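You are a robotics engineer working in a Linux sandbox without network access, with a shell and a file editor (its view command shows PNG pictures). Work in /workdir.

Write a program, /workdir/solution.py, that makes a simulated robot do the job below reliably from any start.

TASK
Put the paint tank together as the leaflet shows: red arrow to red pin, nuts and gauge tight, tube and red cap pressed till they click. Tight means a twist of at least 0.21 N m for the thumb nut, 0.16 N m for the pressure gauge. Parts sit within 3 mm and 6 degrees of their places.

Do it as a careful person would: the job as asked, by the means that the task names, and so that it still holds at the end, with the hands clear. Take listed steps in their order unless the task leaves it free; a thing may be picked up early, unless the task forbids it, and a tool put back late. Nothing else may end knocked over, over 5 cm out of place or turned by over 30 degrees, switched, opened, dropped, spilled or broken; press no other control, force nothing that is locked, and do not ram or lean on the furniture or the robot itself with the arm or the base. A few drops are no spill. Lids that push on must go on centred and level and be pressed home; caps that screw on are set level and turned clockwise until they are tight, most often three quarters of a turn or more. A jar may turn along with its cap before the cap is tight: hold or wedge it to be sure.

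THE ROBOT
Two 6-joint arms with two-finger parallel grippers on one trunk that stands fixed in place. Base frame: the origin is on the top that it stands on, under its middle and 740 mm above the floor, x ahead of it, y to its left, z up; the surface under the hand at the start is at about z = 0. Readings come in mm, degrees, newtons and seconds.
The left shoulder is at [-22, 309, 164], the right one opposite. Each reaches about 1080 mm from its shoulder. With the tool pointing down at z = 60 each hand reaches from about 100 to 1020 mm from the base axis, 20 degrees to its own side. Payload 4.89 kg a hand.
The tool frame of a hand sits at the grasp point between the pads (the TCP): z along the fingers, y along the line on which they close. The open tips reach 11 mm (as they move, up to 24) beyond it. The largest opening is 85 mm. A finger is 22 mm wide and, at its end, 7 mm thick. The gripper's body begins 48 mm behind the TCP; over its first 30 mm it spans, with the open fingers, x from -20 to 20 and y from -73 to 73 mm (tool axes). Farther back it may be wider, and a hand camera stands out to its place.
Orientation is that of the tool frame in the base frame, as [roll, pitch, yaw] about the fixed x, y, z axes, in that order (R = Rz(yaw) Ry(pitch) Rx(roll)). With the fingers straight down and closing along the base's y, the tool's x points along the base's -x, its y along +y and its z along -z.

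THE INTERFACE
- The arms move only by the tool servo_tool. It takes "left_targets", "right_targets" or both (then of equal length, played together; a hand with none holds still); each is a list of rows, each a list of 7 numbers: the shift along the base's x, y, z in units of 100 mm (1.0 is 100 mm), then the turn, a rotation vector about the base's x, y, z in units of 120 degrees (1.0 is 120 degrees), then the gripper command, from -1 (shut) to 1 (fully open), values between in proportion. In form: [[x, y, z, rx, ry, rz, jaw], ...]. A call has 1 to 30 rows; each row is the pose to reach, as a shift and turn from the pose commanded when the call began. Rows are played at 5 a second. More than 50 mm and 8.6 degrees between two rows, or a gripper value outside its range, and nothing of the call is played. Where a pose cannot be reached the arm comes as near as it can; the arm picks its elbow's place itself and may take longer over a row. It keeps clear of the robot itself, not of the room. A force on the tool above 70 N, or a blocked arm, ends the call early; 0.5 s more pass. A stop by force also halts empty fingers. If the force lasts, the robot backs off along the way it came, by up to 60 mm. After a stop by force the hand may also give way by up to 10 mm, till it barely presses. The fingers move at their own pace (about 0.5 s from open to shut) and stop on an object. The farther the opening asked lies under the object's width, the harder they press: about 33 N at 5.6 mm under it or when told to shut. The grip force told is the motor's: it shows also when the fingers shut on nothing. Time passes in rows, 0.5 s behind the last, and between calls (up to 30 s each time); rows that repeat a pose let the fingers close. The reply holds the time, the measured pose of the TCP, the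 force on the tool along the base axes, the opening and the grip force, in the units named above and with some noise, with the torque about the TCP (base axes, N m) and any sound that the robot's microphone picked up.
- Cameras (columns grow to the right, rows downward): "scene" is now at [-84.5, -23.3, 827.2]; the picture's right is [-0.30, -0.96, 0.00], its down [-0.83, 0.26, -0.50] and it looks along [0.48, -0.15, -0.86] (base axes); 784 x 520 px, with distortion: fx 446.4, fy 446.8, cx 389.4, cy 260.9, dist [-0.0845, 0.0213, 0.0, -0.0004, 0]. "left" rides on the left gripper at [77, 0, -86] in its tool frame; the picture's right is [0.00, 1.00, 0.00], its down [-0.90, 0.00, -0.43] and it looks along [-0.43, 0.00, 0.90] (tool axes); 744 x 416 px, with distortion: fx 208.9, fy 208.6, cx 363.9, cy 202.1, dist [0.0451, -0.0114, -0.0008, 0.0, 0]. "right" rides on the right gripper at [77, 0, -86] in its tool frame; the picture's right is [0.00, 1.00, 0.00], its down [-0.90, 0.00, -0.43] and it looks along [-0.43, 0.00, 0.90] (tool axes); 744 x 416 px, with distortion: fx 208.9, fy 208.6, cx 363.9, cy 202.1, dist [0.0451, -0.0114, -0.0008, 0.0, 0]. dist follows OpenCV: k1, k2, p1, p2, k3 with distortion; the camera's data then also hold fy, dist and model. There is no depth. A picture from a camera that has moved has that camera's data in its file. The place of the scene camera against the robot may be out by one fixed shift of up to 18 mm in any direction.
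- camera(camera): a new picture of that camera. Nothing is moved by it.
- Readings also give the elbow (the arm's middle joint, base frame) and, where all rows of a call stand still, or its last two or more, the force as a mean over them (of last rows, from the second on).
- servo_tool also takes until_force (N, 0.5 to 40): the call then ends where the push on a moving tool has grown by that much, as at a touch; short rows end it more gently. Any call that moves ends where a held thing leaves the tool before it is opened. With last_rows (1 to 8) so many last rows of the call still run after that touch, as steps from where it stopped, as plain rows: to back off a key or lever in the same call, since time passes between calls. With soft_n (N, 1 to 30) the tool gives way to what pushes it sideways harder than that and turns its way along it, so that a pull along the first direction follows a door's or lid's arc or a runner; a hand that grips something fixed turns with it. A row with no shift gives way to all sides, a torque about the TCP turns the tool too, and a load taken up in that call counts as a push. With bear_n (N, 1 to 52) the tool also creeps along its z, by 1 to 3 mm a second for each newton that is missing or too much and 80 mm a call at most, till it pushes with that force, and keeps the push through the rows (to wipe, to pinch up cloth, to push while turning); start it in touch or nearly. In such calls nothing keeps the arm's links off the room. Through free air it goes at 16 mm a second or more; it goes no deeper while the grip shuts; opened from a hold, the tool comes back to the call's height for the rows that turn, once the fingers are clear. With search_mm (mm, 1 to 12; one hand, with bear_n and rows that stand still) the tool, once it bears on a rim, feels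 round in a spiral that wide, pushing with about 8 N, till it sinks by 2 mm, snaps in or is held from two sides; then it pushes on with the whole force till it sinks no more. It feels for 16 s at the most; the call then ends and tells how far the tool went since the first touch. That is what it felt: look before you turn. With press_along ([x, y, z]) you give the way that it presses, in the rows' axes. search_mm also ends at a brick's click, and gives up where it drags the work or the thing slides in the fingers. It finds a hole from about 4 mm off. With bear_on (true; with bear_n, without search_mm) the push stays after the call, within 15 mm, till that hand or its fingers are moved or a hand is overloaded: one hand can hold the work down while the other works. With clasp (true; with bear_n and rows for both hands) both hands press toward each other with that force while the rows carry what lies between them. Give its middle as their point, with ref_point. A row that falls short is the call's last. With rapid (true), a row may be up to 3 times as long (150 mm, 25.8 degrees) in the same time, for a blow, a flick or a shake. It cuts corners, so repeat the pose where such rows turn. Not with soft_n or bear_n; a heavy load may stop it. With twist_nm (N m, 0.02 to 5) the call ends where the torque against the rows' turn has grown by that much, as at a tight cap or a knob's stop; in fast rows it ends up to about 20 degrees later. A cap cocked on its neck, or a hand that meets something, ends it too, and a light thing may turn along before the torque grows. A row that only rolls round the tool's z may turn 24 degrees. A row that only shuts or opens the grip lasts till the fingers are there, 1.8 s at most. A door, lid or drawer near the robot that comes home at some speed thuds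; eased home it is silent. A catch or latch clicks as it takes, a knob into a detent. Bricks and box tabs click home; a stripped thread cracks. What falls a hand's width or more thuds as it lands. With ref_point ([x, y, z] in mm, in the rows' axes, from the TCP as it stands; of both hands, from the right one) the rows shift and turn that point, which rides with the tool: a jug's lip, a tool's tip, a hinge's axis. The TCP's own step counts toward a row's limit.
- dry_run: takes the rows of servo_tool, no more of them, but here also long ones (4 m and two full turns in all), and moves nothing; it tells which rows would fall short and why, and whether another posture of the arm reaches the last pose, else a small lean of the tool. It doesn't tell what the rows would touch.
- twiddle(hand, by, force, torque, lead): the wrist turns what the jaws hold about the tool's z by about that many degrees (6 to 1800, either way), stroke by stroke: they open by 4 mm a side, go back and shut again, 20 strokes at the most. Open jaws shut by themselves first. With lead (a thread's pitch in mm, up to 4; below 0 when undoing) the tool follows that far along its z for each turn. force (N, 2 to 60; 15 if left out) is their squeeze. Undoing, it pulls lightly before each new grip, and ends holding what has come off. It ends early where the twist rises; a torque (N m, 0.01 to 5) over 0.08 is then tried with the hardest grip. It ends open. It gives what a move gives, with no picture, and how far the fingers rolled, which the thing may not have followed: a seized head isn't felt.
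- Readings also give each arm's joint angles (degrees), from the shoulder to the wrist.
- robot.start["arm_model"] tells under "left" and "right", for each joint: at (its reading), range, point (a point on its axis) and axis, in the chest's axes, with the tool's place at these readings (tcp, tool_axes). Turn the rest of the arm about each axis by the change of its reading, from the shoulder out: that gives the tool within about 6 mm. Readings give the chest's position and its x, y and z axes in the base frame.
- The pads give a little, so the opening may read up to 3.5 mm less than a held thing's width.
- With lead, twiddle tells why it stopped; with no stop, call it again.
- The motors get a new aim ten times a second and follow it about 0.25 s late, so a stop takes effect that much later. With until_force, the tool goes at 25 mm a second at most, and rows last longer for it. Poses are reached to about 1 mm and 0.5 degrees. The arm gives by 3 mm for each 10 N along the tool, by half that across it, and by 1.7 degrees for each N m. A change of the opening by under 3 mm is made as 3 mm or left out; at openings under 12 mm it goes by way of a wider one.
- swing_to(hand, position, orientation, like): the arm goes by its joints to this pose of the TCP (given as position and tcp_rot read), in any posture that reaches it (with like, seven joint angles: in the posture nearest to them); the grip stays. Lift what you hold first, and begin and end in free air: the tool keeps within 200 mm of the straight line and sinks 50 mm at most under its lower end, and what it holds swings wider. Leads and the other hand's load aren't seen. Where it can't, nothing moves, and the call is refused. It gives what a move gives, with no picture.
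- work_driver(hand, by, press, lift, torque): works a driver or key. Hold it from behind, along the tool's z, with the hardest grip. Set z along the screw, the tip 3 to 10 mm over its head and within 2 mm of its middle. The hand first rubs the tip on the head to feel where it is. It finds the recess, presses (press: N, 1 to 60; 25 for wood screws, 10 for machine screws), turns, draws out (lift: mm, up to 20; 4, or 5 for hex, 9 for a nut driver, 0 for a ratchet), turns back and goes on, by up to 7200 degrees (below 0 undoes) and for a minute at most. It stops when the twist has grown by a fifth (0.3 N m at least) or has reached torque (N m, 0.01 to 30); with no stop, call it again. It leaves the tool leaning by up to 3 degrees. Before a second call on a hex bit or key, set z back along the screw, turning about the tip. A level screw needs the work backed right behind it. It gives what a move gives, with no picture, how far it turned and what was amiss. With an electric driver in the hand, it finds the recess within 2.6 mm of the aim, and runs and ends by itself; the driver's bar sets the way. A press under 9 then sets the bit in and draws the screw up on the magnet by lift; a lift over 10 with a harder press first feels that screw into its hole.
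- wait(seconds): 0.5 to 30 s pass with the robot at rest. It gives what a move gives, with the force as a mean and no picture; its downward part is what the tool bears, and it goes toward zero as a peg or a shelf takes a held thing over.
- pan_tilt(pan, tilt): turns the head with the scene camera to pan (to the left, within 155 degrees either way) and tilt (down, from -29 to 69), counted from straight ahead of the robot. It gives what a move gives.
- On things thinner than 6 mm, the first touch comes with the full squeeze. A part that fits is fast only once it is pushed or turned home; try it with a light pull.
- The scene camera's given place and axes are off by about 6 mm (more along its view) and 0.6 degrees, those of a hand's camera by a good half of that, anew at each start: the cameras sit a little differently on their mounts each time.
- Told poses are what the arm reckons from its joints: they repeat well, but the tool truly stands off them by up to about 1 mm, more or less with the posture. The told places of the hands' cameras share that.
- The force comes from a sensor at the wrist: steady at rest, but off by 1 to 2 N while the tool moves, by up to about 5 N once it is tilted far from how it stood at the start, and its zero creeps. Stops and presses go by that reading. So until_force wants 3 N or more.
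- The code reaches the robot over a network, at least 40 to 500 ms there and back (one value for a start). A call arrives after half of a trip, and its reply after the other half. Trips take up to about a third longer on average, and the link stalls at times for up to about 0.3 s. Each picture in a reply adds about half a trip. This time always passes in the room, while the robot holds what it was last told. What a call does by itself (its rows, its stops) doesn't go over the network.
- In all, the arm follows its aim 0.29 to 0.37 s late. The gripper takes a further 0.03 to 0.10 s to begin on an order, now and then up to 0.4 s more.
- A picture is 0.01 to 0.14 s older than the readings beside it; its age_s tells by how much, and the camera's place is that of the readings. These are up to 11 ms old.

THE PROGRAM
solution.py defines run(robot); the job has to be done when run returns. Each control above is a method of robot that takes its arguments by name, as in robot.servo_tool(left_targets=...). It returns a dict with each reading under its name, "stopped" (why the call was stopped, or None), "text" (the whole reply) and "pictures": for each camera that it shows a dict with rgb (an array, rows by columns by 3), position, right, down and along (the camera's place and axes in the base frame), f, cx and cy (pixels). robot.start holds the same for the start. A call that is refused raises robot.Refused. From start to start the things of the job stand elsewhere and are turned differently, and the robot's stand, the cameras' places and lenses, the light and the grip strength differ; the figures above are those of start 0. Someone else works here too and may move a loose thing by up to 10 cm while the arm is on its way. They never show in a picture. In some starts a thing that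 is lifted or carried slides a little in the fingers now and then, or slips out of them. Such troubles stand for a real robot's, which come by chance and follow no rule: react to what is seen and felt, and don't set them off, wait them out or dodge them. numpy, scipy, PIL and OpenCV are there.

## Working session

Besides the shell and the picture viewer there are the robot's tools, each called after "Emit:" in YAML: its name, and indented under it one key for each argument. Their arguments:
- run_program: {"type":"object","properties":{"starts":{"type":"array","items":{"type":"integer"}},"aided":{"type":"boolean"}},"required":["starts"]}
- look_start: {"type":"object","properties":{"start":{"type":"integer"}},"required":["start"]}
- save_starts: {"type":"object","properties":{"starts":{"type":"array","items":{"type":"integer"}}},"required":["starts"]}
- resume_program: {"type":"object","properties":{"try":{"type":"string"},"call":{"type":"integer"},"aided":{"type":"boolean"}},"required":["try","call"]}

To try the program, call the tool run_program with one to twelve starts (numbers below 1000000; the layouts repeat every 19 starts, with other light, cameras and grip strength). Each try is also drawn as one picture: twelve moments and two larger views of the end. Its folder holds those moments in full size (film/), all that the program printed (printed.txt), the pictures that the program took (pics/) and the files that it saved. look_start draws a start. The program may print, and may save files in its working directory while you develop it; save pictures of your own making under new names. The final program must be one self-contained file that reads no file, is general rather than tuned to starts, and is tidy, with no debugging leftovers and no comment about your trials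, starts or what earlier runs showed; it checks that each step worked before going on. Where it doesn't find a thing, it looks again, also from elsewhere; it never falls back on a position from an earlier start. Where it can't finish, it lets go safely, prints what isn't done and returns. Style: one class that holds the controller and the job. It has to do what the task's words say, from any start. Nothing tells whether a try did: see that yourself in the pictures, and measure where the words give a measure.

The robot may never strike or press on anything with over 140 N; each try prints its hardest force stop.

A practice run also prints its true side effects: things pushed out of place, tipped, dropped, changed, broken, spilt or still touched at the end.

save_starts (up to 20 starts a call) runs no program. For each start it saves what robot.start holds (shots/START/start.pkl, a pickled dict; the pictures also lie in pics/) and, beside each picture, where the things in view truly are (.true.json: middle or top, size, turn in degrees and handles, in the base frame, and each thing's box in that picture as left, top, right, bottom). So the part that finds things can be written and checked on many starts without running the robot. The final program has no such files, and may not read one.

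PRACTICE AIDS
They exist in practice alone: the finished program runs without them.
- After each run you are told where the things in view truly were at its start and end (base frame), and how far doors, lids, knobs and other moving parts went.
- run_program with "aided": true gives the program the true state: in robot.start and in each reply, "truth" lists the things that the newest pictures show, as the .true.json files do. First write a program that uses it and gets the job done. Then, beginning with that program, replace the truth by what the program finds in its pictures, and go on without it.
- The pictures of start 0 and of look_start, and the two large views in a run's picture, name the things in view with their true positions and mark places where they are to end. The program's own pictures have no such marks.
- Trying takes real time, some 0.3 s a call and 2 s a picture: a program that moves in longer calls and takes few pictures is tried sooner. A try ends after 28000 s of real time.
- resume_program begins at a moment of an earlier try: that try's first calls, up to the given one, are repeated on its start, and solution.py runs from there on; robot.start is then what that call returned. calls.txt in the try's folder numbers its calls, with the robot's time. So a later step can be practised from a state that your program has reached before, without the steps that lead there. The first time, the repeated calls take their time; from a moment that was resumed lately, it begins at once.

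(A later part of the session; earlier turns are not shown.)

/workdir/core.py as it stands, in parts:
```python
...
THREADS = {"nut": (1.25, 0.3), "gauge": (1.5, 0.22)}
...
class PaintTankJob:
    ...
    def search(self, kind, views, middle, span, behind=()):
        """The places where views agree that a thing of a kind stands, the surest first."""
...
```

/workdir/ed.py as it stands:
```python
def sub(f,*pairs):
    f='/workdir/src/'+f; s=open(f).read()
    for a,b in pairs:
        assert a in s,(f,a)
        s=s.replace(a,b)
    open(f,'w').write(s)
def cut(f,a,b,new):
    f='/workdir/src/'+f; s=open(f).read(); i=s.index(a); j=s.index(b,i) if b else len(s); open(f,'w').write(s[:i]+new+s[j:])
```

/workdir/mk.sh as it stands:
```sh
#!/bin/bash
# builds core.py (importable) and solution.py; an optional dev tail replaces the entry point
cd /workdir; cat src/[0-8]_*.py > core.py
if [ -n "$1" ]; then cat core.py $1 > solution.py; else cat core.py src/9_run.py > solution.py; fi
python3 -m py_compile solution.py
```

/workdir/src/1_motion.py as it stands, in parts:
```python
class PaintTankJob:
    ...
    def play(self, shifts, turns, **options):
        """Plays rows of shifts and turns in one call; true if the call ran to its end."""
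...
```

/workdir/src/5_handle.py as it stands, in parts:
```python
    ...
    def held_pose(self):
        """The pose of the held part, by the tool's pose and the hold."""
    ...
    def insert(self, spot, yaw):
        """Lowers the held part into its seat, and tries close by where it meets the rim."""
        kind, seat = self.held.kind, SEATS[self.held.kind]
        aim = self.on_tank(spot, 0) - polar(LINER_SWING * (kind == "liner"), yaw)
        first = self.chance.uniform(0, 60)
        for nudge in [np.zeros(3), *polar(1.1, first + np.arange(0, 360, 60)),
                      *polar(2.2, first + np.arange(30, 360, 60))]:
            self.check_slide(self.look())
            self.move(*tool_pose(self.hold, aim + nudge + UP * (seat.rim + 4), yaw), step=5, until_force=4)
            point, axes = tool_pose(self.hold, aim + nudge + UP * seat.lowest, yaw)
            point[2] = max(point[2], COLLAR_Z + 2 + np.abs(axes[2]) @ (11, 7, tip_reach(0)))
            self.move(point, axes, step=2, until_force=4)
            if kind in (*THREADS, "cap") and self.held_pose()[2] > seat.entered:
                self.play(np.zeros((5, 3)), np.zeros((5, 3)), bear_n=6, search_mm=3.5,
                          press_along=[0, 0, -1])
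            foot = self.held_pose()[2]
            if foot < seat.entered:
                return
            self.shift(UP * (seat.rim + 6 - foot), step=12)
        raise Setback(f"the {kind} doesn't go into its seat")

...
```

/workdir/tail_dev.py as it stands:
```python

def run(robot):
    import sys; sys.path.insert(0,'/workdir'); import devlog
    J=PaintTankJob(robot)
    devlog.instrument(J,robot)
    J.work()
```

Emit:
run_program:
  starts: [51,19,20,21,22,25,26,27]
  aided: true

```text
start 51: the program ran to its end; ended at 544 s after 309 calls; force stops 0; side effects: none; picture: runs/023_start51/film.png
truly, at the start (base frame, mm): tank liner middle [447.0, -539.0, 51.0], turned -89.0 degrees; rubber gasket middle [287.0, -530.0, 4.0], turned -95.0 degrees; tank cover middle [425.0, -128.0, 20.0], turned -91.0 degrees; thumb nut middle [201.0, -188.0, 8.0], turned -179.0 degrees; thumb nut middle [77.0, -106.0, 8.0], turned 167.0 degrees; thumb nut middle [192.0, -411.0, 8.0], turned -142.0 degrees; thumb nut middle [257.0, -106.0, 8.0], turned -26.0 degrees; pressure gauge middle [338.0, -686.0, 49.0], turned -71.0 degrees; pickup tube middle [404.0, -664.0, 77.0], turned -71.0 degrees; regulator cap middle [111.0, -614.0, 10.0], turned -97.0 degrees; leaflet middle [645.0, -388.0, 133.0], turned -89.0 degrees; paint tank middle [328.0, -345.0, 71.0], turned -90.0 degrees; red scrap tray middle [378.0, 85.0, 14.0], turned -90.0 degrees; fitting block middle [371.0, -675.0, 20.0], turned -71.0 degrees; mangled spike middle [438.0, 260.0, 46.0], turned -90.0 degrees; mangled spike middle [258.0, 260.0, 46.0], turned -90.0 degrees
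truly, at the end (base frame, mm): tank liner middle [328.0, -347.0, 63.0], turned -61.0 degrees; rubber gasket middle [327.0, -345.0, 116.0], turned 121.0 degrees; tank cover middle [327.0, -346.0, 140.0], turned -90.0 degrees; thumb nut middle [383.0, -289.0, 141.0], turned 149.0 degrees; thumb nut middle [383.0, -401.0, 141.0], turned 70.0 degrees; thumb nut middle [271.0, -289.0, 141.0], turned 24.0 degrees; thumb nut middle [272.0, -401.0, 141.0], turned -100.0 degrees; pressure gauge middle [327.0, -393.0, 161.0], turned 170.0 degrees; pickup tube middle [327.0, -346.0, 97.0], turned -17.0 degrees; regulator cap middle [326.0, -299.0, 158.0], turned -87.0 degrees; short shutter middle [348.0, 400.0, 67.0], turned -90.0 degrees; paint tank middle [327.0, -345.0, 71.0], turned -90.0 degrees; mangled spike middle [438.0, 260.0, 46.0], turned -90.0 degrees; leaflet middle [642.0, 400.0, 133.0], turned -90.0 degrees; mangled spike middle [258.0, 260.0, 46.0], turned -90.0 degrees

start 19: the program ran to its end; ended at 635 s after 407 calls; force stops 0; side effects: none; picture: runs/023_start19/film.png
truly, at the start (base frame, mm): tank liner middle [452.0, -336.0, 51.0], turned -94.0 degrees; rubber gasket middle [298.0, -346.0, 4.0], turned -95.0 degrees; tank cover middle [416.0, 100.0, 20.0], turned 95.0 degrees; thumb nut middle [118.0, -73.0, 8.0], turned -32.0 degrees; thumb nut middle [221.0, 14.0, 8.0], turned 167.0 degrees; thumb nut middle [281.0, 128.0, 8.0], turned -12.0 degrees; thumb nut middle [281.0, -5.0, 8.0], turned -165.0 degrees; pressure gauge middle [476.0, -448.0, 49.0], turned -113.0 degrees; pickup tube middle [540.0, -475.0, 77.0], turned -113.0 degrees; regulator cap middle [241.0, -479.0, 10.0], turned -131.0 degrees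; fitting block middle [508.0, -462.0, 20.0], turned -113.0 degrees; paint tank middle [328.0, -145.0, 71.0], turned -90.0 degrees; leaflet middle [645.0, -176.0, 133.0], turned -89.0 degrees
truly, at the end (base frame, mm): tank liner middle [328.0, -145.0, 63.0], turned -11.0 degrees; rubber gasket middle [328.0, -145.0, 116.0], turned -137.0 degrees; tank cover middle [329.0, -146.0, 140.0], turned -90.0 degrees; thumb nut middle [384.0, -201.0, 141.0], turned -42.0 degrees; thumb nut middle [384.0, -89.0, 141.0], turned 171.0 degrees; thumb nut middle [273.0, -201.0, 141.0], turned -92.0 degrees; thumb nut middle [272.0, -89.0, 141.0], turned -34.0 degrees; pressure gauge middle [329.0, -193.0, 161.0], turned -150.0 degrees; pickup tube middle [329.0, -146.0, 97.0], turned -49.0 degrees; regulator cap middle [329.0, -99.0, 158.0], turned -121.0 degrees; mangled spike middle [438.0, 460.0, 46.0], turned -90.0 degrees; mangled spike middle [258.0, 460.0, 46.0], turned -90.0 degrees; short shutter middle [348.0, 600.0, 67.0], turned -90.0 degrees; paint tank middle [328.0, -145.0, 71.0], turned -90.0 degrees
setback: the fingers missed the nut
setback: the nut has left the fingers
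setback: the tube has left the fingers

start 20: the program ran to its end; ended at 552 s after 332 calls; force stops 0; side effects: none; picture: runs/023_start20/film.png
truly, at the start (base frame, mm): tank liner middle [458.0, -338.0, 51.0], turned -90.0 degrees; rubber gasket middle [313.0, -331.0, 4.0], turned -92.0 degrees; tank cover middle [373.0, 95.0, 20.0], turned -89.0 degrees; thumb nut middle [460.0, -67.0, 8.0], turned 84.0 degrees; thumb nut middle [199.0, -110.0, 8.0], turned 168.0 degrees; thumb nut middle [156.0, 178.0, 8.0], turned -59.0 degrees; thumb nut middle [474.0, -175.0, 8.0], turned 81.0 degrees; pressure gauge middle [433.0, -488.0, 49.0], turned -103.0 degrees; pickup tube middle [501.0, -503.0, 77.0], turned -103.0 degrees; regulator cap middle [121.0, -272.0, 10.0], turned 147.0 degrees; paint tank middle [328.0, -145.0, 71.0], turned -90.0 degrees; fitting block middle [467.0, -495.0, 20.0], turned -103.0 degrees; leaflet middle [637.0, -216.0, 133.0], turned -88.0 degrees
truly, at the end (base frame, mm): tank liner middle [322.0, -146.0, 63.0], turned -5.0 degrees; rubber gasket middle [322.0, -146.0, 116.0], turned -25.0 degrees; tank cover middle [321.0, -145.0, 140.0], turned -88.0 degrees; thumb nut middle [268.0, -203.0, 141.0], turned -51.0 degrees; thumb nut middle [380.0, -199.0, 141.0], turned -166.0 degrees; thumb nut middle [264.0, -91.0, 141.0], turned -21.0 degrees; thumb nut middle [375.0, -87.0, 141.0], turned -27.0 degrees; pressure gauge middle [323.0, -192.0, 161.0], turned -171.0 degrees; pickup tube middle [321.0, -145.0, 97.0], turned -83.0 degrees; regulator cap middle [320.0, -98.0, 158.0], turned 155.0 degrees; mangled spike middle [438.0, 460.0, 46.0], turned -90.0 degrees; mangled spike middle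 [258.0, 460.0, 46.0], turned -90.0 degrees; short shutter middle [348.0, 600.0, 67.0], turned -90.0 degrees; paint tank middle [322.0, -145.0, 71.0], turned -88.0 degrees; leaflet middle [637.0, -216.0, 133.0], turned -88.0 degrees
setback: the fingers missed the gasket

start 21: the program ran to its end; ended at 582 s after 307 calls; force stops 0; side effects: none; picture: runs/023_start21/film.png
truly, at the start (base frame, mm): tank liner middle [455.0, -434.0, 51.0], turned -105.0 degrees; rubber gasket middle [303.0, -440.0, 4.0], turned -90.0 degrees; tank cover middle [415.0, -34.0, 20.0], turned -84.0 degrees; thumb nut middle [468.0, -225.0, 8.0], turned 163.0 degrees; thumb nut middle [499.0, -174.0, 8.0], turned -35.0 degrees; thumb nut middle [265.0, -3.0, 8.0], turned -1.0 degrees; thumb nut middle [451.0, -171.0, 8.0], turned 81.0 degrees; pressure gauge middle [407.0, -571.0, 49.0], turned -84.0 degrees; pickup tube middle [476.0, -563.0, 77.0], turned -84.0 degrees; regulator cap middle [152.0, -312.0, 10.0], turned -110.0 degrees; fitting block middle [442.0, -567.0, 20.0], turned -84.0 degrees; paint tank middle [328.0, -245.0, 71.0], turned -90.0 degrees; leaflet middle [649.0, -316.0, 133.0], turned -91.0 degrees; red scrap tray middle [378.0, 185.0, 14.0], turned -90.0 degrees
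truly, at the end (base frame, mm): tank liner middle [328.0, -244.0, 63.0], turned -71.0 degrees; rubber gasket middle [329.0, -244.0, 116.0], turned -111.0 degrees; tank cover middle [330.0, -245.0, 140.0], turned -90.0 degrees; thumb nut middle [384.0, -301.0, 141.0], turned 1.0 degrees; thumb nut middle [384.0, -189.0, 141.0], turned 6.0 degrees; thumb nut middle [272.0, -300.0, 141.0], turned -51.0 degrees; thumb nut middle [272.0, -189.0, 141.0], turned -122.0 degrees; pressure gauge middle [329.0, -292.0, 161.0], turned -28.0 degrees; pickup tube middle [330.0, -245.0, 97.0], turned -67.0 degrees; regulator cap middle [330.0, -198.0, 158.0], turned -147.0 degrees; short shutter middle [348.0, 500.0, 67.0], turned -90.0 degrees; mangled spike middle [438.0, 360.0, 46.0], turned -90.0 degrees; paint tank middle [328.0, -245.0, 71.0], turned -90.0 degrees; mangled spike middle [258.0, 360.0, 46.0], turned -90.0 degrees; leaflet middle [649.0, -316.0, 133.0], turned -91.0 degrees; leaflet middle [642.0, 500.0, 133.0], turned -90.0 degrees

start 22: the program ran to its end; ended at 578 s after 336 calls; force stops 0; side effects: none; picture: runs/023_start22/film.png
truly, at the start (base frame, mm): tank liner middle [460.0, -329.0, 51.0], turned -91.0 degrees; rubber gasket middle [275.0, -350.0, 4.0], turned 105.0 degrees; tank cover middle [433.0, 75.0, 20.0], turned -90.0 degrees; thumb nut middle [291.0, 131.0, 8.0], turned -131.0 degrees; thumb nut middle [181.0, -64.0, 8.0], turned 135.0 degrees; thumb nut middle [474.0, -104.0, 8.0], turned 87.0 degrees; thumb nut middle [197.0, 23.0, 8.0], turned -8.0 degrees; pressure gauge middle [492.0, -443.0, 49.0], turned -117.0 degrees; pickup tube middle [555.0, -475.0, 77.0], turned -117.0 degrees; regulator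 cap middle [147.0, -118.0, 10.0], turned -9.0 degrees; paint tank middle [328.0, -145.0, 71.0], turned -90.0 degrees; leaflet middle [644.0, -171.0, 133.0], turned -88.0 degrees; fitting block middle [523.0, -459.0, 20.0], turned -117.0 degrees
truly, at the end (base frame, mm): tank liner middle [328.0, -144.0, 63.0], turned -14.0 degrees; rubber gasket middle [329.0, -144.0, 116.0], turned 140.0 degrees; tank cover middle [329.0, -145.0, 140.0], turned -90.0 degrees; thumb nut middle [272.0, -201.0, 141.0], turned 173.0 degrees; thumb nut middle [384.0, -89.0, 141.0], turned 148.0 degrees; thumb nut middle [272.0, -89.0, 141.0], turned -39.0 degrees; thumb nut middle [384.0, -201.0, 141.0], turned -51.0 degrees; pressure gauge middle [330.0, -192.0, 161.0], turned -151.0 degrees; pickup tube middle [329.0, -145.0, 97.0], turned -94.0 degrees; regulator cap middle [329.0, -98.0, 158.0], turned -16.0 degrees; mangled spike middle [438.0, 460.0, 46.0], turned -90.0 degrees; mangled spike middle [258.0, 460.0, 46.0], turned -90.0 degrees; short shutter middle [348.0, 600.0, 67.0], turned -90.0 degrees; paint tank middle [328.0, -145.0, 71.0], turned -90.0 degrees
setback: the fingers missed the gasket

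start 25: the program ran to its end; ended at 569 s after 296 calls; force stops 0; side effects: none; picture: runs/023_start25/film.png
truly, at the start (base frame, mm): tank liner middle [394.0, -621.0, 51.0], turned -100.0 degrees; rubber gasket middle [182.0, -705.0, 4.0], turned -26.0 degrees; tank cover middle [436.0, -225.0, 20.0], turned -91.0 degrees; thumb nut middle [283.0, -240.0, 8.0], turned 172.0 degrees; thumb nut middle [292.0, -124.0, 8.0], turned 173.0 degrees; thumb nut middle [176.0, -347.0, 8.0], turned 70.0 degrees; thumb nut middle [260.0, -296.0, 8.0], turned 92.0 degrees; pressure gauge middle [380.0, -799.0, 49.0], turned -86.0 degrees; pickup tube middle [450.0, -794.0, 77.0], turned -86.0 degrees; regulator cap middle [621.0, -704.0, 10.0], turned 64.0 degrees; leaflet middle [642.0, -445.0, 133.0], turned -90.0 degrees; fitting block middle [415.0, -797.0, 20.0], turned -86.0 degrees; red scrap tray middle [378.0, -15.0, 14.0], turned -90.0 degrees; paint tank middle [328.0, -445.0, 71.0], turned -90.0 degrees; mangled spike middle [438.0, 160.0, 46.0], turned -90.0 degrees; mangled spike middle [258.0, 160.0, 46.0], turned -90.0 degrees
truly, at the end (base frame, mm): tank liner middle [327.0, -447.0, 63.0], turned -82.0 degrees; rubber gasket middle [327.0, -448.0, 116.0], turned -52.0 degrees; tank cover middle [328.0, -448.0, 140.0], turned -94.0 degrees; thumb nut middle [387.0, -395.0, 141.0], turned 124.0 degrees; thumb nut middle [269.0, -501.0, 141.0], turned 97.0 degrees; thumb nut middle [275.0, -389.0, 141.0], turned -21.0 degrees; thumb nut middle [380.0, -507.0, 141.0], turned -2.0 degrees; pressure gauge middle [325.0, -495.0, 161.0], turned 137.0 degrees; pickup tube middle [328.0, -448.0, 97.0], turned -63.0 degrees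; regulator cap middle [331.0, -401.0, 158.0], turned 62.0 degrees; short shutter middle [348.0, 300.0, 67.0], turned -90.0 degrees; paint tank middle [328.0, -448.0, 71.0], turned -93.0 degrees

start 26: the program ran to its end; ended at 440 s after 294 calls; force stops 0; side effects: none; picture: runs/023_start26/film.png
truly, at the start (base frame, mm): tank liner middle [470.0, -317.0, 51.0], turned -91.0 degrees; rubber gasket middle [246.0, -377.0, 4.0], turned -84.0 degrees; tank cover middle [433.0, 75.0, 20.0], turned -90.0 degrees; thumb nut middle [160.0, 18.0, 8.0], turned 88.0 degrees; thumb nut middle [278.0, 55.0, 8.0], turned -138.0 degrees; thumb nut middle [511.0, -191.0, 8.0], turned 66.0 degrees; thumb nut middle [233.0, -7.0, 8.0], turned 122.0 degrees; pressure gauge middle [460.0, -460.0, 49.0], turned -89.0 degrees; pickup tube middle [530.0, -458.0, 77.0], turned -89.0 degrees; regulator cap middle [359.0, -430.0, 10.0], turned 140.0 degrees; leaflet middle [645.0, -165.0, 133.0], turned -91.0 degrees; fitting block middle [495.0, -459.0, 20.0], turned -89.0 degrees; paint tank middle [328.0, -145.0, 71.0], turned -90.0 degrees; red scrap tray middle [378.0, 285.0, 14.0], turned -90.0 degrees
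truly, at the end (base frame, mm): tank liner middle [329.0, -145.0, 63.0], turned -22.0 degrees; rubber gasket middle [328.0, -145.0, 116.0], turned -9.0 degrees; tank cover middle [328.0, -145.0, 140.0], turned -89.0 degrees; thumb nut middle [383.0, -89.0, 141.0], turned 57.0 degrees; thumb nut middle [272.0, -202.0, 141.0], turned 170.0 degrees; thumb nut middle [271.0, -90.0, 141.0], turned 74.0 degrees; thumb nut middle [384.0, -201.0, 141.0], turned 158.0 degrees; pressure gauge middle [329.0, -192.0, 161.0], turned -149.0 degrees; pickup tube middle [328.0, -145.0, 97.0], turned -70.0 degrees; regulator cap middle [327.0, -98.0, 158.0], turned 104.0 degrees; mangled spike middle [438.0, 460.0, 46.0], turned -90.0 degrees; mangled spike middle [258.0, 460.0, 46.0], turned -90.0 degrees; short shutter middle [348.0, 600.0, 67.0], turned -90.0 degrees; paint tank middle [328.0, -145.0, 71.0], turned -90.0 degrees

start 27: the program ran to its end; ended at 435 s after 294 calls; force stops 0; side effects: none; picture: runs/023_start27/film.png
truly, at the start (base frame, mm): tank liner middle [455.0, -535.0, 51.0], turned -92.0 degrees; rubber gasket middle [172.0, -647.0, 4.0], turned -64.0 degrees; tank cover middle [427.0, -113.0, 20.0], turned -83.0 degrees; thumb nut middle [204.0, -138.0, 8.0], turned 146.0 degrees; thumb nut middle [222.0, -214.0, 8.0], turned 4.0 degrees; thumb nut middle [158.0, -63.0, 8.0], turned -82.0 degrees; thumb nut middle [286.0, -211.0, 8.0], turned -156.0 degrees; pressure gauge middle [458.0, -636.0, 49.0], turned -94.0 degrees; pickup tube middle [528.0, -641.0, 77.0], turned -94.0 degrees; regulator cap middle [499.0, -401.0, 10.0], turned -146.0 degrees; paint tank middle [328.0, -345.0, 71.0], turned -90.0 degrees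; leaflet middle [642.0, -345.0, 133.0], turned -90.0 degrees; fitting block middle [493.0, -638.0, 20.0], turned -94.0 degrees; red scrap tray middle [378.0, 85.0, 14.0], turned -90.0 degrees; mangled spike middle [438.0, 260.0, 46.0], turned -90.0 degrees
truly, at the end (base frame, mm): tank liner middle [327.0, -345.0, 63.0], turned -66.0 degrees; tank cover middle [327.0, -346.0, 140.0], turned -90.0 degrees; thumb nut middle [271.0, -401.0, 141.0], turned 74.0 degrees; thumb nut middle [383.0, -401.0, 141.0], turned 0.0 degrees; thumb nut middle [383.0, -290.0, 141.0], turned -137.0 degrees; thumb nut middle [272.0, -289.0, 141.0], turned -111.0 degrees; pressure gauge middle [326.0, -393.0, 161.0], turned -120.0 degrees; pickup tube middle [327.0, -346.0, 97.0], turned -123.0 degrees; regulator cap middle [327.0, -299.0, 158.0], turned -125.0 degrees; short shutter middle [348.0, 400.0, 67.0], turned -90.0 degrees; paint tank middle [327.0, -345.0, 71.0], turned -90.0 degrees; mangled spike middle [438.0, 260.0, 46.0], turned -90.0 degrees; mangled spike middle [258.0, 260.0, 46.0], turned -90.0 degrees; leaflet middle [642.0, 400.0, 133.0], turned -90.0 degrees; leaflet middle [642.0, -345.0, 133.0], turned -90.0 degrees
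```

```bash
cd /workdir; python brief.py $(cd runs; ls -d 023_*) | sed -E 's/ tip \(\(\[([^]]*)\]\), \(([0-9.]*)\).*\]\)/ tip[\1]\2/' | cut -c1-170 | grep -v -E "^(nut|cover|gauge|cap|gasket|liner) c[0-9]+ lean-?[0-9]+ w[0-9.]+ foot[0-9.]+ z[0-9.]+ off \[ ?-?[01]\.[0-9]? +-?[01]\.[0-9]? ?\](\. <heard: snap c[0-9]+>)?$" | grep -v '^$'; grep -h -E "short|leant" runs/023_*/log.txt | cut -c1-200; for r in 023_start20 023_start22; do grep -A7 -m1 "pick \['gasket" runs/$r/log.txt | cut -c1-200; done;  grep -B6 -m1 "missed the nut" runs/023_start19/log.txt | cut -c1-200
```

```text
== 023_start19
liner c28 lean0 w5.2 R(0.1 -1.4 0.5) R(-0.0 1.7 -1.4) foot30.7 z10.9 off [0.5 0.6]
gasket c55 R(0.4 -1.7 0.8) lean0 w12.0 foot119. z112.2 off [-0.5 -0.7]
nut c109 !!(the fingers missed the nut)
nut c145 lean-10 w28.0 R(-0.0 0.0 1.6). foot134.1 z131.2 off [0.1 0.3]
nut c217 !!(the nut has left the fingers)
gauge c279 lean-20 w41.6 R(0.0 -0.0 -5.5) R(0.0 0.0 -5.3). foot141.1 z141.6 off [-0.2 0.1]
tube c302 R(0.3 -2.1 -0.0) !!(the tube has left the fingers)
tube c341 R(-0.7 -2.2 0.0) lean30 w17.6 tip[-1.2, -1.2, 0. ]0.16. foot51.1 z24.6 off [-0. 0.2]. <heard: snap c374>
== 023_start20
liner c28 R(-1.7 -0.2 0.7) lean-0 w5.3 foot31.5 z11.7 off [1.1 0.5]
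gasket c55 !!(the fingers missed the gasket)
nut c144 lean5 w28.1 R(-0.0 -0.0 -1.3). foot132.1 z132.8 off [ 0.2 -0.6]
gauge c239 lean-25 w41.9 R(0.0 -0.0 -1.3). foot140.2 z141.7 off [-0. -0.]
tube c262 lean30 w18.2 tip[-1.2, 1.5, 0. ]0.10 foot32.2 z24.6 off [-0.1 0.1]. <heard: snap c297>
cap c298 lean-30 w27.1 R(-0.0 0.0 -2.3). foot147.2 z147.8 off [-0.1 0.5]. <heard: snap c329>
== 023_start21
liner c28 R(1.6 0.1 -0.0) lean-0 w5.3 foot30.8 z11.6 off [0.2 0.3]
cover c81 lean-0 w24.0. R(-0.0 0.2 0.4 1.6 0.1).. foot120.6 z119.6 off [-0. -0.1]
nut c166 lean5 w27.2 R(-0.0 -0.0 1.9). foot135.2 z129.9 off [ 0. -0.3]
nut c190 lean10 w26.9 R(0.0 -0.0 1.6). foot134.8 z129.3 off [-0.1 1. ]
tube c237 lean-15 w18.0 tip[1.2, 1.5, 0. ]1.51 foot31.7 z25.5 off [0. 0.]. <heard: snap c272>
== 023_start22
liner c28 lean-0 w4.9 R(-0.1 -1.6 0.0) R(0.0 1.4 -0.4) foot32.2 z11.8 off [0.3 0.4]
gasket c55 !!(the fingers missed the gasket)
gasket c91 R(1.3 0.5 0.4) lean-0 w11.9 foot117.8 z111.7 off [0.5 0.7]
nut c144 lean-10 w27.3 R(0.0 0.0 1.4). foot133.8 z130.4 off [-0. 0.3]
nut c216 lean0 w27.3 R(-0.0 0.0 2.0). foot135.3 z131.8 off [-0. 0.5]
tube c263 lean25 w17.8 tip[0. , 1.2, 0. ]0.24 foot31.7 z24.4 off [ 0. -0.]. <heard: snap c299>
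== 023_start25
gasket c55 R(2.1 1.2 0.5) lean-40 w10.4 foot119.6 z111. off [-0.7 -0.2]
gauge c202 lean-34 w42.0 R(0.0 0.0 -4.0) foot139.1 z140.7 off [ 0.3 -0.1]
tube c225 lean5 w17.6 tip[ 0.6, -0.9, 0. ]0.85 foot32.3 z23.6 off [-0. 0.1]. <heard: snap c260>
== 023_start26
nut c178 lean-0 w26.7 R(-0.0 0.0 1.4). foot131.3 z133.1 off [ 0.7 -0. ]
tube c224 lean20 w17.6 tip[-0.3, 0. , 0. ]0.46 R(-0.0 -0.0 -1.6) foot32.4 z25.1 off [-0. 0.2]. <heard: snap c259>
== 023_start27
gasket c55 R(6.4 2.6 1.4) lean-50 w10.1 foot118.9 z112.1 off [-0.4 -0.5]
tube c226 lean-0 w17.9 R(0.0 0.0 -1.9) tip[ 0.3, -0.6, 0. ]0.82. foot51.8 z24.8 off [-0. -0.]. <heard: snap c260>
== 023_start51
liner c28 lean-0 w4.8 foot29.9 z12.6 off [-0.8 2. ] CENTRE z11.6 off [-0. -0.2]
gasket c65 lean-0 w10.0 R(-0.5 -1.8 -0.1) foot118.3 z111.9 off [ 0.1 -0.1]
tube c236 lean20 w18.0 tip[-2.4, -1.2, 0. ]0.61. foot41.8 z25.3 off [ 0. -0.2]. <heard: snap c273>
cap c274 lean-70 w27.6 R(0.0 -0.0 -1.9). foot147.7 z146.3 off [-0. 0.4]. <heard: snap c306>
pick ['gasket', (0, 0)] call 55 t 104
      view 17 call 59 ['install', 'pick'] [('asket', [313.0, -331.0], 0.0, -92.0, 0), (' tank', [328.0, -145.0], 0.0, -90.0, 0)]
   locate gasket True [ 312.1 -331.8    0. ] 0.0
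   !! pick Setback('the fingers missed the gasket')
recover [0.0] call 62 t 114
      view 18 call 68 ['tour', 'look_from'] [('asket', [406.0, -367.0], 0.0, -89.0, 0), (' tank', [328.0, -145.0], 0.0, -90.0, 0)]
      view 19 call 71 ['tour', 'look_from'] [('asket', [406.0, -367.0], 0.0, -89.0, 0), (' tank', [328.0, -145.0], 0.0, -90.0, 0)]
      view 20 call 74 ['tour', 'look_from'] [('asket', [406.0, -367.0], 0.0, -89.0, 0), (' tank', [328.0, -145.0], 0.0, -90.0, 0)]
pick ['gasket', (0, 0)] call 55 t 114
      view 17 call 59 ['install', 'pick'] [('asket', [275.0, -350.0], 0.0, 105.0, 0), (' tank', [328.0, -145.0], 0.0, -90.0, 0)]
   locate gasket True [ 275.2 -350.1    0. ] 0.0
   !! pick Setback('the fingers missed the gasket')
recover [0.0] call 62 t 125
      view 18 call 68 ['tour', 'look_from'] [('asket', [326.0, -399.0], 0.0, 104.0, 0), (' tank', [328.0, -145.0], 0.0, -90.0, 0)]
      view 19 call 71 ['tour', 'look_from'] [('asket', [326.0, -399.0], 0.0, 104.0, 0), (' tank', [328.0, -145.0], 0.0, -90.0, 0)]
      view 20 call 74 ['tour', 'look_from'] [('asket', [326.0, -399.0], 0.0, 104.0, 0), (' tank', [328.0, -145.0], 0.0, -90.0, 0)]
      view 28 call 109 ['settle', 'inspect'] [('cover', [328.0, -145.0], 120.0, -90.0, 0), (' tank', [328.0, -145.0], 0.0, -90.0, 0)]
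   locate cover True [ 329.2 -145.6  120. ] -179.9
   inspect [ 329.1 -145.7  119.1 -180.    -0.4    0.2] off [-0.1 -0.2]
pick ['nut', (79.0, 45.0)] call 109 t 180
      view 29 call 113 ['install', 'pick'] [('b nut', [281.0, 128.0], 0.0, -12.0, 0), (' tank', [328.0, -145.0], 0.0, -90.0, 0)]
   locate nut True [281.8 127.7   0. ] 0.0
   !! pick Setback('the fingers missed the nut')
```

```bash
cd /workdir && cat > tankmoves.py <<'E'
import sys,re
for run in sys.argv[1:]:
    last=None; ctx=[]
    for l in open(f'runs/{run}/log.txt'):
        m=re.search(r"' tank', \[([-\d.]+), ([-\d.]+)\], [\d.-]+, ([-\d.]+)",l)
        if m:
            now=[float(x) for x in m.groups()]
            if last and max(abs(a-b) for a,b in zip(now,last))>1.5: print(run,last,'->',now); print(''.join(ctx[-5:]),end='')
            last=now; ctx=[]
        else: ctx.append(re.sub(' +',' ',l)[:230].rstrip()+'\n')
E
python tankmoves.py $(cd runs; ls -d 023_* 022_*); grep -B7 -A3 -m1 "nut has left" runs/023_start19/log.txt | cut -c1-200; grep -A1 take_stock runs/023_start19/log.txt | cut -c1-250 | tail -8
```

```text
022_start32 [328.0, -344.0, -90.0] -> [330.0, -348.0, -91.0]
 call 173 servo_tool 303.2 [383.5, -400.2, 168.1] F [1.5, 0.2, 0.3] w 28.0 ['stopped in row 5 (right hand): TOUCH']
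 call 174 servo_tool 321.3 [385.1, -404.1, 160.9] F [-0.9, -7.9, 3.2] w 28.0 ['the right tool went since the first touch: [1.1, -3.5, -0.4]']
 foot [ 384.6 -404. 132.9 -113. -0.3 -0.3] [-0.9 -7.9 3.2]
screw ['nut'] call 176 t 324
inspect ['nut', 27.5, 44] call 176 t 324
023_start20 [328.0, -145.0, -90.0] -> [325.0, -144.0, -89.0]
 call 163 servo_tool 273.5 [272.3, -201.5, 167.7] F [0.7, 1.5, -1.0] w 28.1 ['stopped in row 5 (right hand): TOUCH']
 call 164 servo_tool 291.8 [270.4, -202.6, 161.1] F [2.7, 10.8, 8.5] w 28.1 ['the right tool went since the first touch: [-1.7, -1.2, -0.4]']
 foot [ 269.8 -200.7 132.1 17.5 0.9 -0. ] [ 2.7 10.8 8.5]
screw ['nut'] call 166 t 295
inspect ['nut', 27.5, 44] call 166 t 295
023_start20 [325.0, -144.0, -89.0] -> [322.0, -145.0, -88.0]
 call 233 servo_tool 388.7 [270.5, -92.8, 168.2] F [2.0, -0.3, -1.0] w 28.1 ['stopped in row 5 (right hand): TOUCH']
 call 234 servo_tool 406.8 [266.9, -94.5, 161.5] F [-1.3, 7.9, 4.2] w 27.7 ['the right tool went since the first touch: [-3.6, -1.4, -0.2]']
 foot [263.6 -91.1 133.9 44. 0.2 0.2] [-1.3 7.9 4.2]
screw ['nut'] call 236 t 410
inspect ['nut', 27.5, 44] call 236 t 410
023_start25 [328.0, -445.0, -90.0] -> [327.0, -448.0, -93.0]
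 call 125 servo_tool 248.8 [275.3, -502.4, 167.8] F [0.4, 0.6, -1.0] w 26.8 ['stopped in row 5 (right hand): TOUCH']
 call 126 servo_tool 267.0 [270.8, -503.4, 160.8] F [-5.9, -9.9, -0.4] w 26.4 ['the right tool went since the first touch: [-3.8, -0.5, -0.5]']
 foot [ 268.6 -501.1 133.5 -135.8 -0.1 -0.2] [-5.9 -9.9 -0.4]
screw ['nut'] call 128 t 271
inspect ['nut', 27.5, 44] call 128 t 271
   inspect [ 385.8 -200.6  131.5 -179.6    0.     0. ] off [ 0.2 -0.3]
pick ['nut', (79.0, 315.0)] call 217 t 344
      view 53 call 221 ['install', 'pick'] [('b nut', [281.0, -5.0], 0.0, -165.0, 0), (' tank', [328.0, -145.0], 0.0, -90.0, 0)]
   locate nut True [282.5  -4.8   0. ] 0.0
      view 54 call 226 ['install', 'pick'] [('b nut', [282.0, -4.0], 0.0, -165.0, 1), (' tank', [328.0, -145.0], 0.0, -90.0, 0)]
   regard [282.8  -4.5   0. ] -> [ 0.1 -0.1 -0.   0.   0.   0. ]
      call 227 servo_tool 357.4 [282.5, -4.9, 75.4] F [0.1, 0.7, -1.3] w 0.0 ['stopped in row 4 (right hand): the held thing left the tool']
   !! pick Setback('the nut has left the fingers')
recover [0.0] call 227 t 357
      view 55 call 233 ['tour', 'look_from'] [('b nut', [384.0, -201.0], 133.0, -42.0, 0), ('b nut', [384.0, -89.0], 133.0, 171.0, 0), (' tank', [328.0, -145.0], 0.0, -90.0, 0)]
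      view 56 call 236 ['tour', 'look_from'] [(' tank', [328.0, -145.0], 0.0, -90.0, 0)]
take_stock [] call 145 t 238
   [('tank', 329, -145), ('liner', 329, -145), ('gasket', 329, -145), ('cover', 329, -145), ('tube', 541, -476), ('gauge', 476, -449), ('nut', 233, 118), ('nut', 283, -5), ('nut', 222, 13), ('nut', 119, -73), ('cap', 241, -479), ('block', 509, -462)]
--
take_stock [] call 256 t 400
   [('tank', 329, -145), ('liner', 329, -145), ('gasket', 329, -145), ('cover', 329, -145), ('nut', 274, -202), ('nut', 385, -89), ('nut', 385, -201), ('tube', 541, -476), ('gauge', 476, -449), ('nut', 283, -4), ('cap', 240, -479), ('block', 508, -46
--
take_stock [] call 341 t 529
   [('tank', 329, -146), ('liner', 329, -146), ('gasket', 329, -146), ('cover', 329, -146), ('nut', 274, -202), ('nut', 385, -90), ('nut', 385, -202), ('nut', 273, -91), ('gauge', 330, -193), ('tube', 548, -476), ('cap', 240, -479), ('block', 516, -4
```

```bash
cd /workdir && python - <<'E'
from ed import *
sub('5_handle.py',("""            if kind in (*THREADS, "cap") and self.held_pose()[2] > seat.entered:
                self.play(np.zeros((5, 3)), np.zeros((5, 3)), bear_n=6, search_mm=3.5,
                          press_along=[0, 0, -1])
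""","""            for search in ({}, {"search_mm": 3.5}) if kind in (*THREADS, "cap") else ():
                if self.held_pose()[2] > seat.entered:
                    self.play(np.zeros((5, 3)), np.zeros((5, 3)), bear_n=6,
                              press_along=[0, 0, -1], **search)
"""))
E
./mk.sh tail_dev.py
```

```text
(no output)
```

Emit:
run_program:
  starts: [28,29,30,31,36,37]
  aided: true

```text
start 28: the program ran to its end; ended at 1283 s after 402 calls; force stops 0; side effects: none; picture: runs/024_start28/film.png
truly, at the start (base frame, mm): tank liner middle [469.0, -317.0, 51.0], turned -85.0 degrees; rubber gasket middle [286.0, -345.0, 4.0], turned -111.0 degrees; tank cover middle [412.0, 89.0, 20.0], turned -95.0 degrees; thumb nut middle [140.0, 134.0, 8.0], turned -91.0 degrees; thumb nut middle [501.0, -119.0, 8.0], turned 53.0 degrees; thumb nut middle [188.0, 17.0, 8.0], turned 116.0 degrees; thumb nut middle [117.0, 11.0, 8.0], turned -157.0 degrees; pressure gauge middle [437.0, -434.0, 49.0], turned -104.0 degrees; pickup tube middle [505.0, -452.0, 77.0], turned -104.0 degrees; regulator cap middle [203.0, -484.0, 10.0], turned -111.0 degrees; leaflet middle [642.0, -133.0, 133.0], turned -89.0 degrees; fitting block middle [471.0, -443.0, 20.0], turned -104.0 degrees; paint tank middle [328.0, -145.0, 71.0], turned -90.0 degrees
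truly, at the end (base frame, mm): tank liner middle [324.0, -146.0, 63.0], turned -18.0 degrees; rubber gasket middle [326.0, -146.0, 116.0], turned -140.0 degrees; tank cover middle [326.0, -145.0, 140.0], turned -90.0 degrees; thumb nut middle [382.0, -90.0, 134.0], turned -109.0 degrees; thumb nut middle [382.0, -201.0, 134.0], turned -5.0 degrees; thumb nut middle [270.0, -201.0, 134.0], turned 12.0 degrees; thumb nut middle [270.0, -89.0, 134.0], turned -170.0 degrees; pressure gauge middle [326.0, -192.0, 157.0], turned -149.0 degrees; pickup tube middle [326.0, -145.0, 97.0], turned 66.0 degrees; regulator cap middle [326.0, -98.0, 158.0], turned -97.0 degrees; mangled spike middle [438.0, 460.0, 46.0], turned -90.0 degrees; mangled spike middle [258.0, 460.0, 46.0], turned -90.0 degrees; paint tank middle [326.0, -145.0, 71.0], turned -90.0 degrees; short shutter middle [348.0, 600.0, 67.0], turned -90.0 degrees
setback: the fingers missed the nut

start 29: the program ran to its end; ended at 2408 s after 386 calls; force stops 0; side effects: none; picture: runs/024_start29/film.png
truly, at the start (base frame, mm): tank liner middle [461.0, -354.0, 51.0], turned 84.0 degrees; rubber gasket middle [235.0, -358.0, 4.0], turned -99.0 degrees; tank cover middle [361.0, 87.0, 20.0], turned 108.0 degrees; thumb nut middle [124.0, -124.0, 8.0], turned 4.0 degrees; thumb nut middle [131.0, 46.0, 8.0], turned 156.0 degrees; thumb nut middle [473.0, -235.0, 8.0], turned 114.0 degrees; thumb nut middle [488.0, -98.0, 8.0], turned 171.0 degrees; pressure gauge middle [447.0, -478.0, 49.0], turned -92.0 degrees; pickup tube middle [517.0, -481.0, 77.0], turned -92.0 degrees; regulator cap middle [185.0, -495.0, 10.0], turned 64.0 degrees; leaflet middle [642.0, -145.0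, 133.0], turned -90.0 degrees; fitting block middle [482.0, -480.0, 20.0], turned -92.0 degrees; paint tank middle [328.0, -145.0, 71.0], turned -90.0 degrees
truly, at the end (base frame, mm): tank liner middle [328.0, -144.0, 63.0], turned 159.0 degrees; tank cover middle [328.0, -144.0, 145.0], turned -90.0 degrees; thumb nut middle [124.0, -124.0, 8.0], turned 4.0 degrees; thumb nut middle [383.0, -87.0, 144.0], turned -17.0 degrees; thumb nut middle [273.0, -200.0, 134.0], turned -13.0 degrees; thumb nut middle [488.0, -98.0, 8.0], turned 171.0 degrees; pressure gauge middle [447.0, -478.0, 49.0], turned -92.0 degrees; pickup tube middle [517.0, -481.0, 77.0], turned -92.0 degrees; regulator cap middle [185.0, -495.0, 10.0], turned 64.0 degrees; mangled spike middle [438.0, 460.0, 46.0], turned -90.0 degrees; mangled spike middle [258.0, 460.0, 46.0], turned -90.0 degrees; short shutter middle [348.0, 600.0, 67.0], turned -90.0 degrees; paint tank middle [328.0, -143.0, 71.0], turned -89.0 degrees
setback: the liner is not where it was
setback: the nut is not tight
setback: the nut is not tight
setback: the nut is not tight
setback: the nut is not tight
setback: the nut is not tight
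not done: nut, nut, nut, gauge, tube, cap

start 30: the program ran to its end; ended at 739 s after 345 calls; force stops 1, the hardest at 163 N; side effects: none; picture: runs/024_start30/film.png
truly, at the start (base frame, mm): tank liner middle [436.0, -618.0, 51.0], turned -89.0 degrees; rubber gasket middle [202.0, -688.0, 4.0], turned 64.0 degrees; tank cover middle [428.0, -230.0, 20.0], turned -92.0 degrees; thumb nut middle [492.0, -483.0, 8.0], turned 133.0 degrees; thumb nut middle [195.0, -339.0, 8.0], turned -154.0 degrees; thumb nut middle [82.0, -255.0, 8.0], turned 176.0 degrees; thumb nut middle [302.0, -311.0, 8.0], turned -106.0 degrees; pressure gauge middle [505.0, -765.0, 49.0], turned -62.0 degrees; pickup tube middle [567.0, -733.0, 77.0], turned -62.0 degrees; regulator cap middle [331.0, -751.0, 10.0], turned -88.0 degrees; mangled spike middle [438.0, 160.0, 46.0], turned -90.0 degrees; leaflet middle [645.0, -445.0, 133.0], turned -90.0 degrees; paint tank middle [328.0, -445.0, 71.0], turned -90.0 degrees; red scrap tray middle [378.0, -15.0, 14.0], turned -90.0 degrees; leaflet middle [642.0, 300.0, 133.0], turned -90.0 degrees; mangled spike middle [258.0, 160.0, 46.0], turned -90.0 degrees
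truly, at the end (base frame, mm): tank liner middle [310.0, -444.0, 63.0], turned -89.0 degrees; tank cover middle [309.0, -447.0, 147.0], turned -105.0 degrees; thumb nut middle [241.0, -485.0, 133.0], turned -2.0 degrees; thumb nut middle [195.0, -339.0, 8.0], turned -154.0 degrees; thumb nut middle [83.0, -252.0, 8.0], turned 163.0 degrees; thumb nut middle [302.0, -311.0, 8.0], turned -106.0 degrees; pressure gauge middle [505.0, -765.0, 49.0], turned -62.0 degrees; pickup tube middle [567.0, -733.0, 77.0], turned -62.0 degrees; regulator cap middle [331.0, -751.0, 10.0], turned -88.0 degrees; short shutter middle [348.0, 300.0, 67.0], turned -90.0 degrees; paint tank middle [310.0, -445.0, 71.0], turned -105.0 degrees
setback: the cover has left the fingers
setback: the cover is not where it was
setback: the arm was stopped: stopped in row 11 (right hand): the force on the tool passed its limit at 163 N (the readings are from after the stop); the commanded pose is now the measured one
setback: the hand doesn't get to the nut
setback: the tank is not to be seen
setback: the tank is not to be seen
setback: the tank is not to be seen
not done: nut, nut, nut, gauge, tube, cap

start 31: the program ran to its end; ended at 648 s after 424 calls; force stops 0; side effects: none; picture: runs/024_start31/film.png
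truly, at the start (base frame, mm): tank liner middle [460.0, -331.0, 51.0], turned -83.0 degrees; rubber gasket middle [234.0, -373.0, 4.0], turned -101.0 degrees; tank cover middle [433.0, 75.0, 20.0], turned -90.0 degrees; thumb nut middle [164.0, 125.0, 8.0], turned 110.0 degrees; thumb nut middle [202.0, 7.0, 8.0], turned 120.0 degrees; thumb nut middle [261.0, 112.0, 8.0], turned -38.0 degrees; thumb nut middle [309.0, 123.0, 8.0], turned 91.0 degrees; pressure gauge middle [459.0, -492.0, 49.0], turned -77.0 degrees; pickup tube middle [527.0, -476.0, 77.0], turned -77.0 degrees; regulator cap middle [323.0, -508.0, 10.0], turned 142.0 degrees; fitting block middle [493.0, -484.0, 20.0], turned -77.0 degrees; leaflet middle [649.0, -119.0, 133.0], turned -90.0 degrees; paint tank middle [328.0, -145.0, 71.0], turned -90.0 degrees; red scrap tray middle [378.0, 285.0, 14.0], turned -90.0 degrees
truly, at the end (base frame, mm): tank liner middle [329.0, -144.0, 63.0], turned -67.0 degrees; rubber gasket middle [248.0, -378.0, 4.0], turned -66.0 degrees; tank cover middle [433.0, 75.0, 20.0], turned -90.0 degrees; thumb nut middle [164.0, 125.0, 8.0], turned 110.0 degrees; thumb nut middle [202.0, 7.0, 8.0], turned 120.0 degrees; thumb nut middle [261.0, 112.0, 8.0], turned -38.0 degrees; thumb nut middle [309.0, 123.0, 8.0], turned 91.0 degrees; pressure gauge middle [459.0, -492.0, 49.0], turned -77.0 degrees; pickup tube middle [527.0, -476.0, 77.0], turned -77.0 degrees; regulator cap middle [323.0, -508.0, 10.0], turned 142.0 degrees; mangled spike middle [438.0, 460.0, 46.0], turned -90.0 degrees; mangled spike middle [258.0, 460.0, 46.0], turned -90.0 degrees; short shutter middle [348.0, 600.0, 67.0], turned -90.0 degrees; paint tank middle [328.0, -145.0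, 71.0], turned -90.0 degrees
setback: the liner is not where it was
setback: the gasket has left the fingers
setback: the gasket doesn't go into its seat
setback: the gasket doesn't go into its seat
setback: the gasket doesn't go into its seat
setback: the gasket doesn't go into its seat
not done: gasket, cover, nut, nut, nut, nut, gauge, tube, cap

start 36: the program ran to its end; ended at 1239 s after 352 calls; force stops 0; side effects: none; picture: runs/024_start36/film.png
truly, at the start (base frame, mm): tank liner middle [454.0, -323.0, 51.0], turned -88.0 degrees; rubber gasket middle [266.0, -333.0, 4.0], turned -85.0 degrees; tank cover middle [433.0, 75.0, 20.0], turned -90.0 degrees; thumb nut middle [247.0, 53.0, 8.0], turned 39.0 degrees; thumb nut middle [306.0, 3.0, 8.0], turned 9.0 degrees; thumb nut middle [171.0, 123.0, 8.0], turned 109.0 degrees; thumb nut middle [271.0, 158.0, 8.0], turned 108.0 degrees; pressure gauge middle [473.0, -452.0, 49.0], turned -84.0 degrees; pickup tube middle [543.0, -445.0, 77.0], turned -84.0 degrees; regulator cap middle [237.0, -455.0, 10.0], turned -60.0 degrees; leaflet middle [642.0, -145.0, 133.0], turned -90.0 degrees; fitting block middle [508.0, -448.0, 20.0], turned -84.0 degrees; paint tank middle [328.0, -145.0, 71.0], turned -90.0 degrees
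truly, at the end (base frame, mm): tank liner middle [326.0, -146.0, 63.0], turned -15.0 degrees; rubber gasket middle [327.0, -146.0, 116.0], turned -138.0 degrees; tank cover middle [326.0, -146.0, 140.0], turned -90.0 degrees; thumb nut middle [383.0, -90.0, 134.0], turned 7.0 degrees; thumb nut middle [271.0, -89.0, 134.0], turned 82.0 degrees; thumb nut middle [382.0, -202.0, 134.0], turned 40.0 degrees; thumb nut middle [270.0, -201.0, 134.0], turned 5.0 degrees; pressure gauge middle [326.0, -193.0, 157.0], turned -144.0 degrees; pickup tube middle [326.0, -146.0, 97.0], turned 80.0 degrees; regulator cap middle [326.0, -99.0, 158.0], turned -45.0 degrees; mangled spike middle [438.0, 460.0, 46.0], turned -90.0 degrees; mangled spike middle [258.0, 460.0, 46.0], turned -90.0 degrees; short shutter middle [348.0, 600.0, 67.0], turned -90.0 degrees; paint tank middle [327.0, -146.0, 71.0], turned -90.0 degrees

start 37: the program ran to its end; ended at 1371 s after 382 calls; force stops 0; side effects: none; picture: runs/024_start37/film.png
truly, at the start (base frame, mm): tank liner middle [452.0, -330.0, 51.0], turned -94.0 degrees; rubber gasket middle [249.0, -361.0, 4.0], turned -86.0 degrees; tank cover middle [410.0, 71.0, 20.0], turned 177.0 degrees; thumb nut middle [487.0, -187.0, 8.0], turned 175.0 degrees; thumb nut middle [136.0, 69.0, 8.0], turned -121.0 degrees; thumb nut middle [150.0, -103.0, 8.0], turned -65.0 degrees; thumb nut middle [245.0, 112.0, 8.0], turned -113.0 degrees; pressure gauge middle [513.0, -437.0, 49.0], turned -91.0 degrees; pickup tube middle [583.0, -438.0, 77.0], turned -91.0 degrees; regulator cap middle [640.0, -500.0, 10.0], turned 77.0 degrees; leaflet middle [633.0, -138.0, 133.0], turned -91.0 degrees; fitting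 block middle [548.0, -437.0, 20.0], turned -91.0 degrees; paint tank middle [328.0, -145.0, 71.0], turned -90.0 degrees; red scrap tray middle [378.0, 285.0, 14.0], turned -90.0 degrees
truly, at the end (base frame, mm): tank liner middle [327.0, -146.0, 63.0], turned -21.0 degrees; rubber gasket middle [327.0, -147.0, 116.0], turned -16.0 degrees; tank cover middle [326.0, -147.0, 140.0], turned -91.0 degrees; thumb nut middle [382.0, -203.0, 134.0], turned 32.0 degrees; thumb nut middle [383.0, -91.0, 134.0], turned -174.0 degrees; thumb nut middle [271.0, -90.0, 134.0], turned -110.0 degrees; thumb nut middle [270.0, -202.0, 134.0], turned 144.0 degrees; pressure gauge middle [326.0, -194.0, 157.0], turned -157.0 degrees; pickup tube middle [326.0, -147.0, 97.0], turned -108.0 degrees; regulator cap middle [327.0, -100.0, 158.0], turned 10.0 degrees; mangled spike middle [438.0, 460.0, 46.0], turned -90.0 degrees; mangled spike middle [258.0, 460.0, 46.0], turned -90.0 degrees; short shutter middle [348.0, 600.0, 67.0], turned -90.0 degrees; paint tank middle [326.0, -146.0, 71.0], turned -90.0 degrees
setback: the cover is not where it was
```

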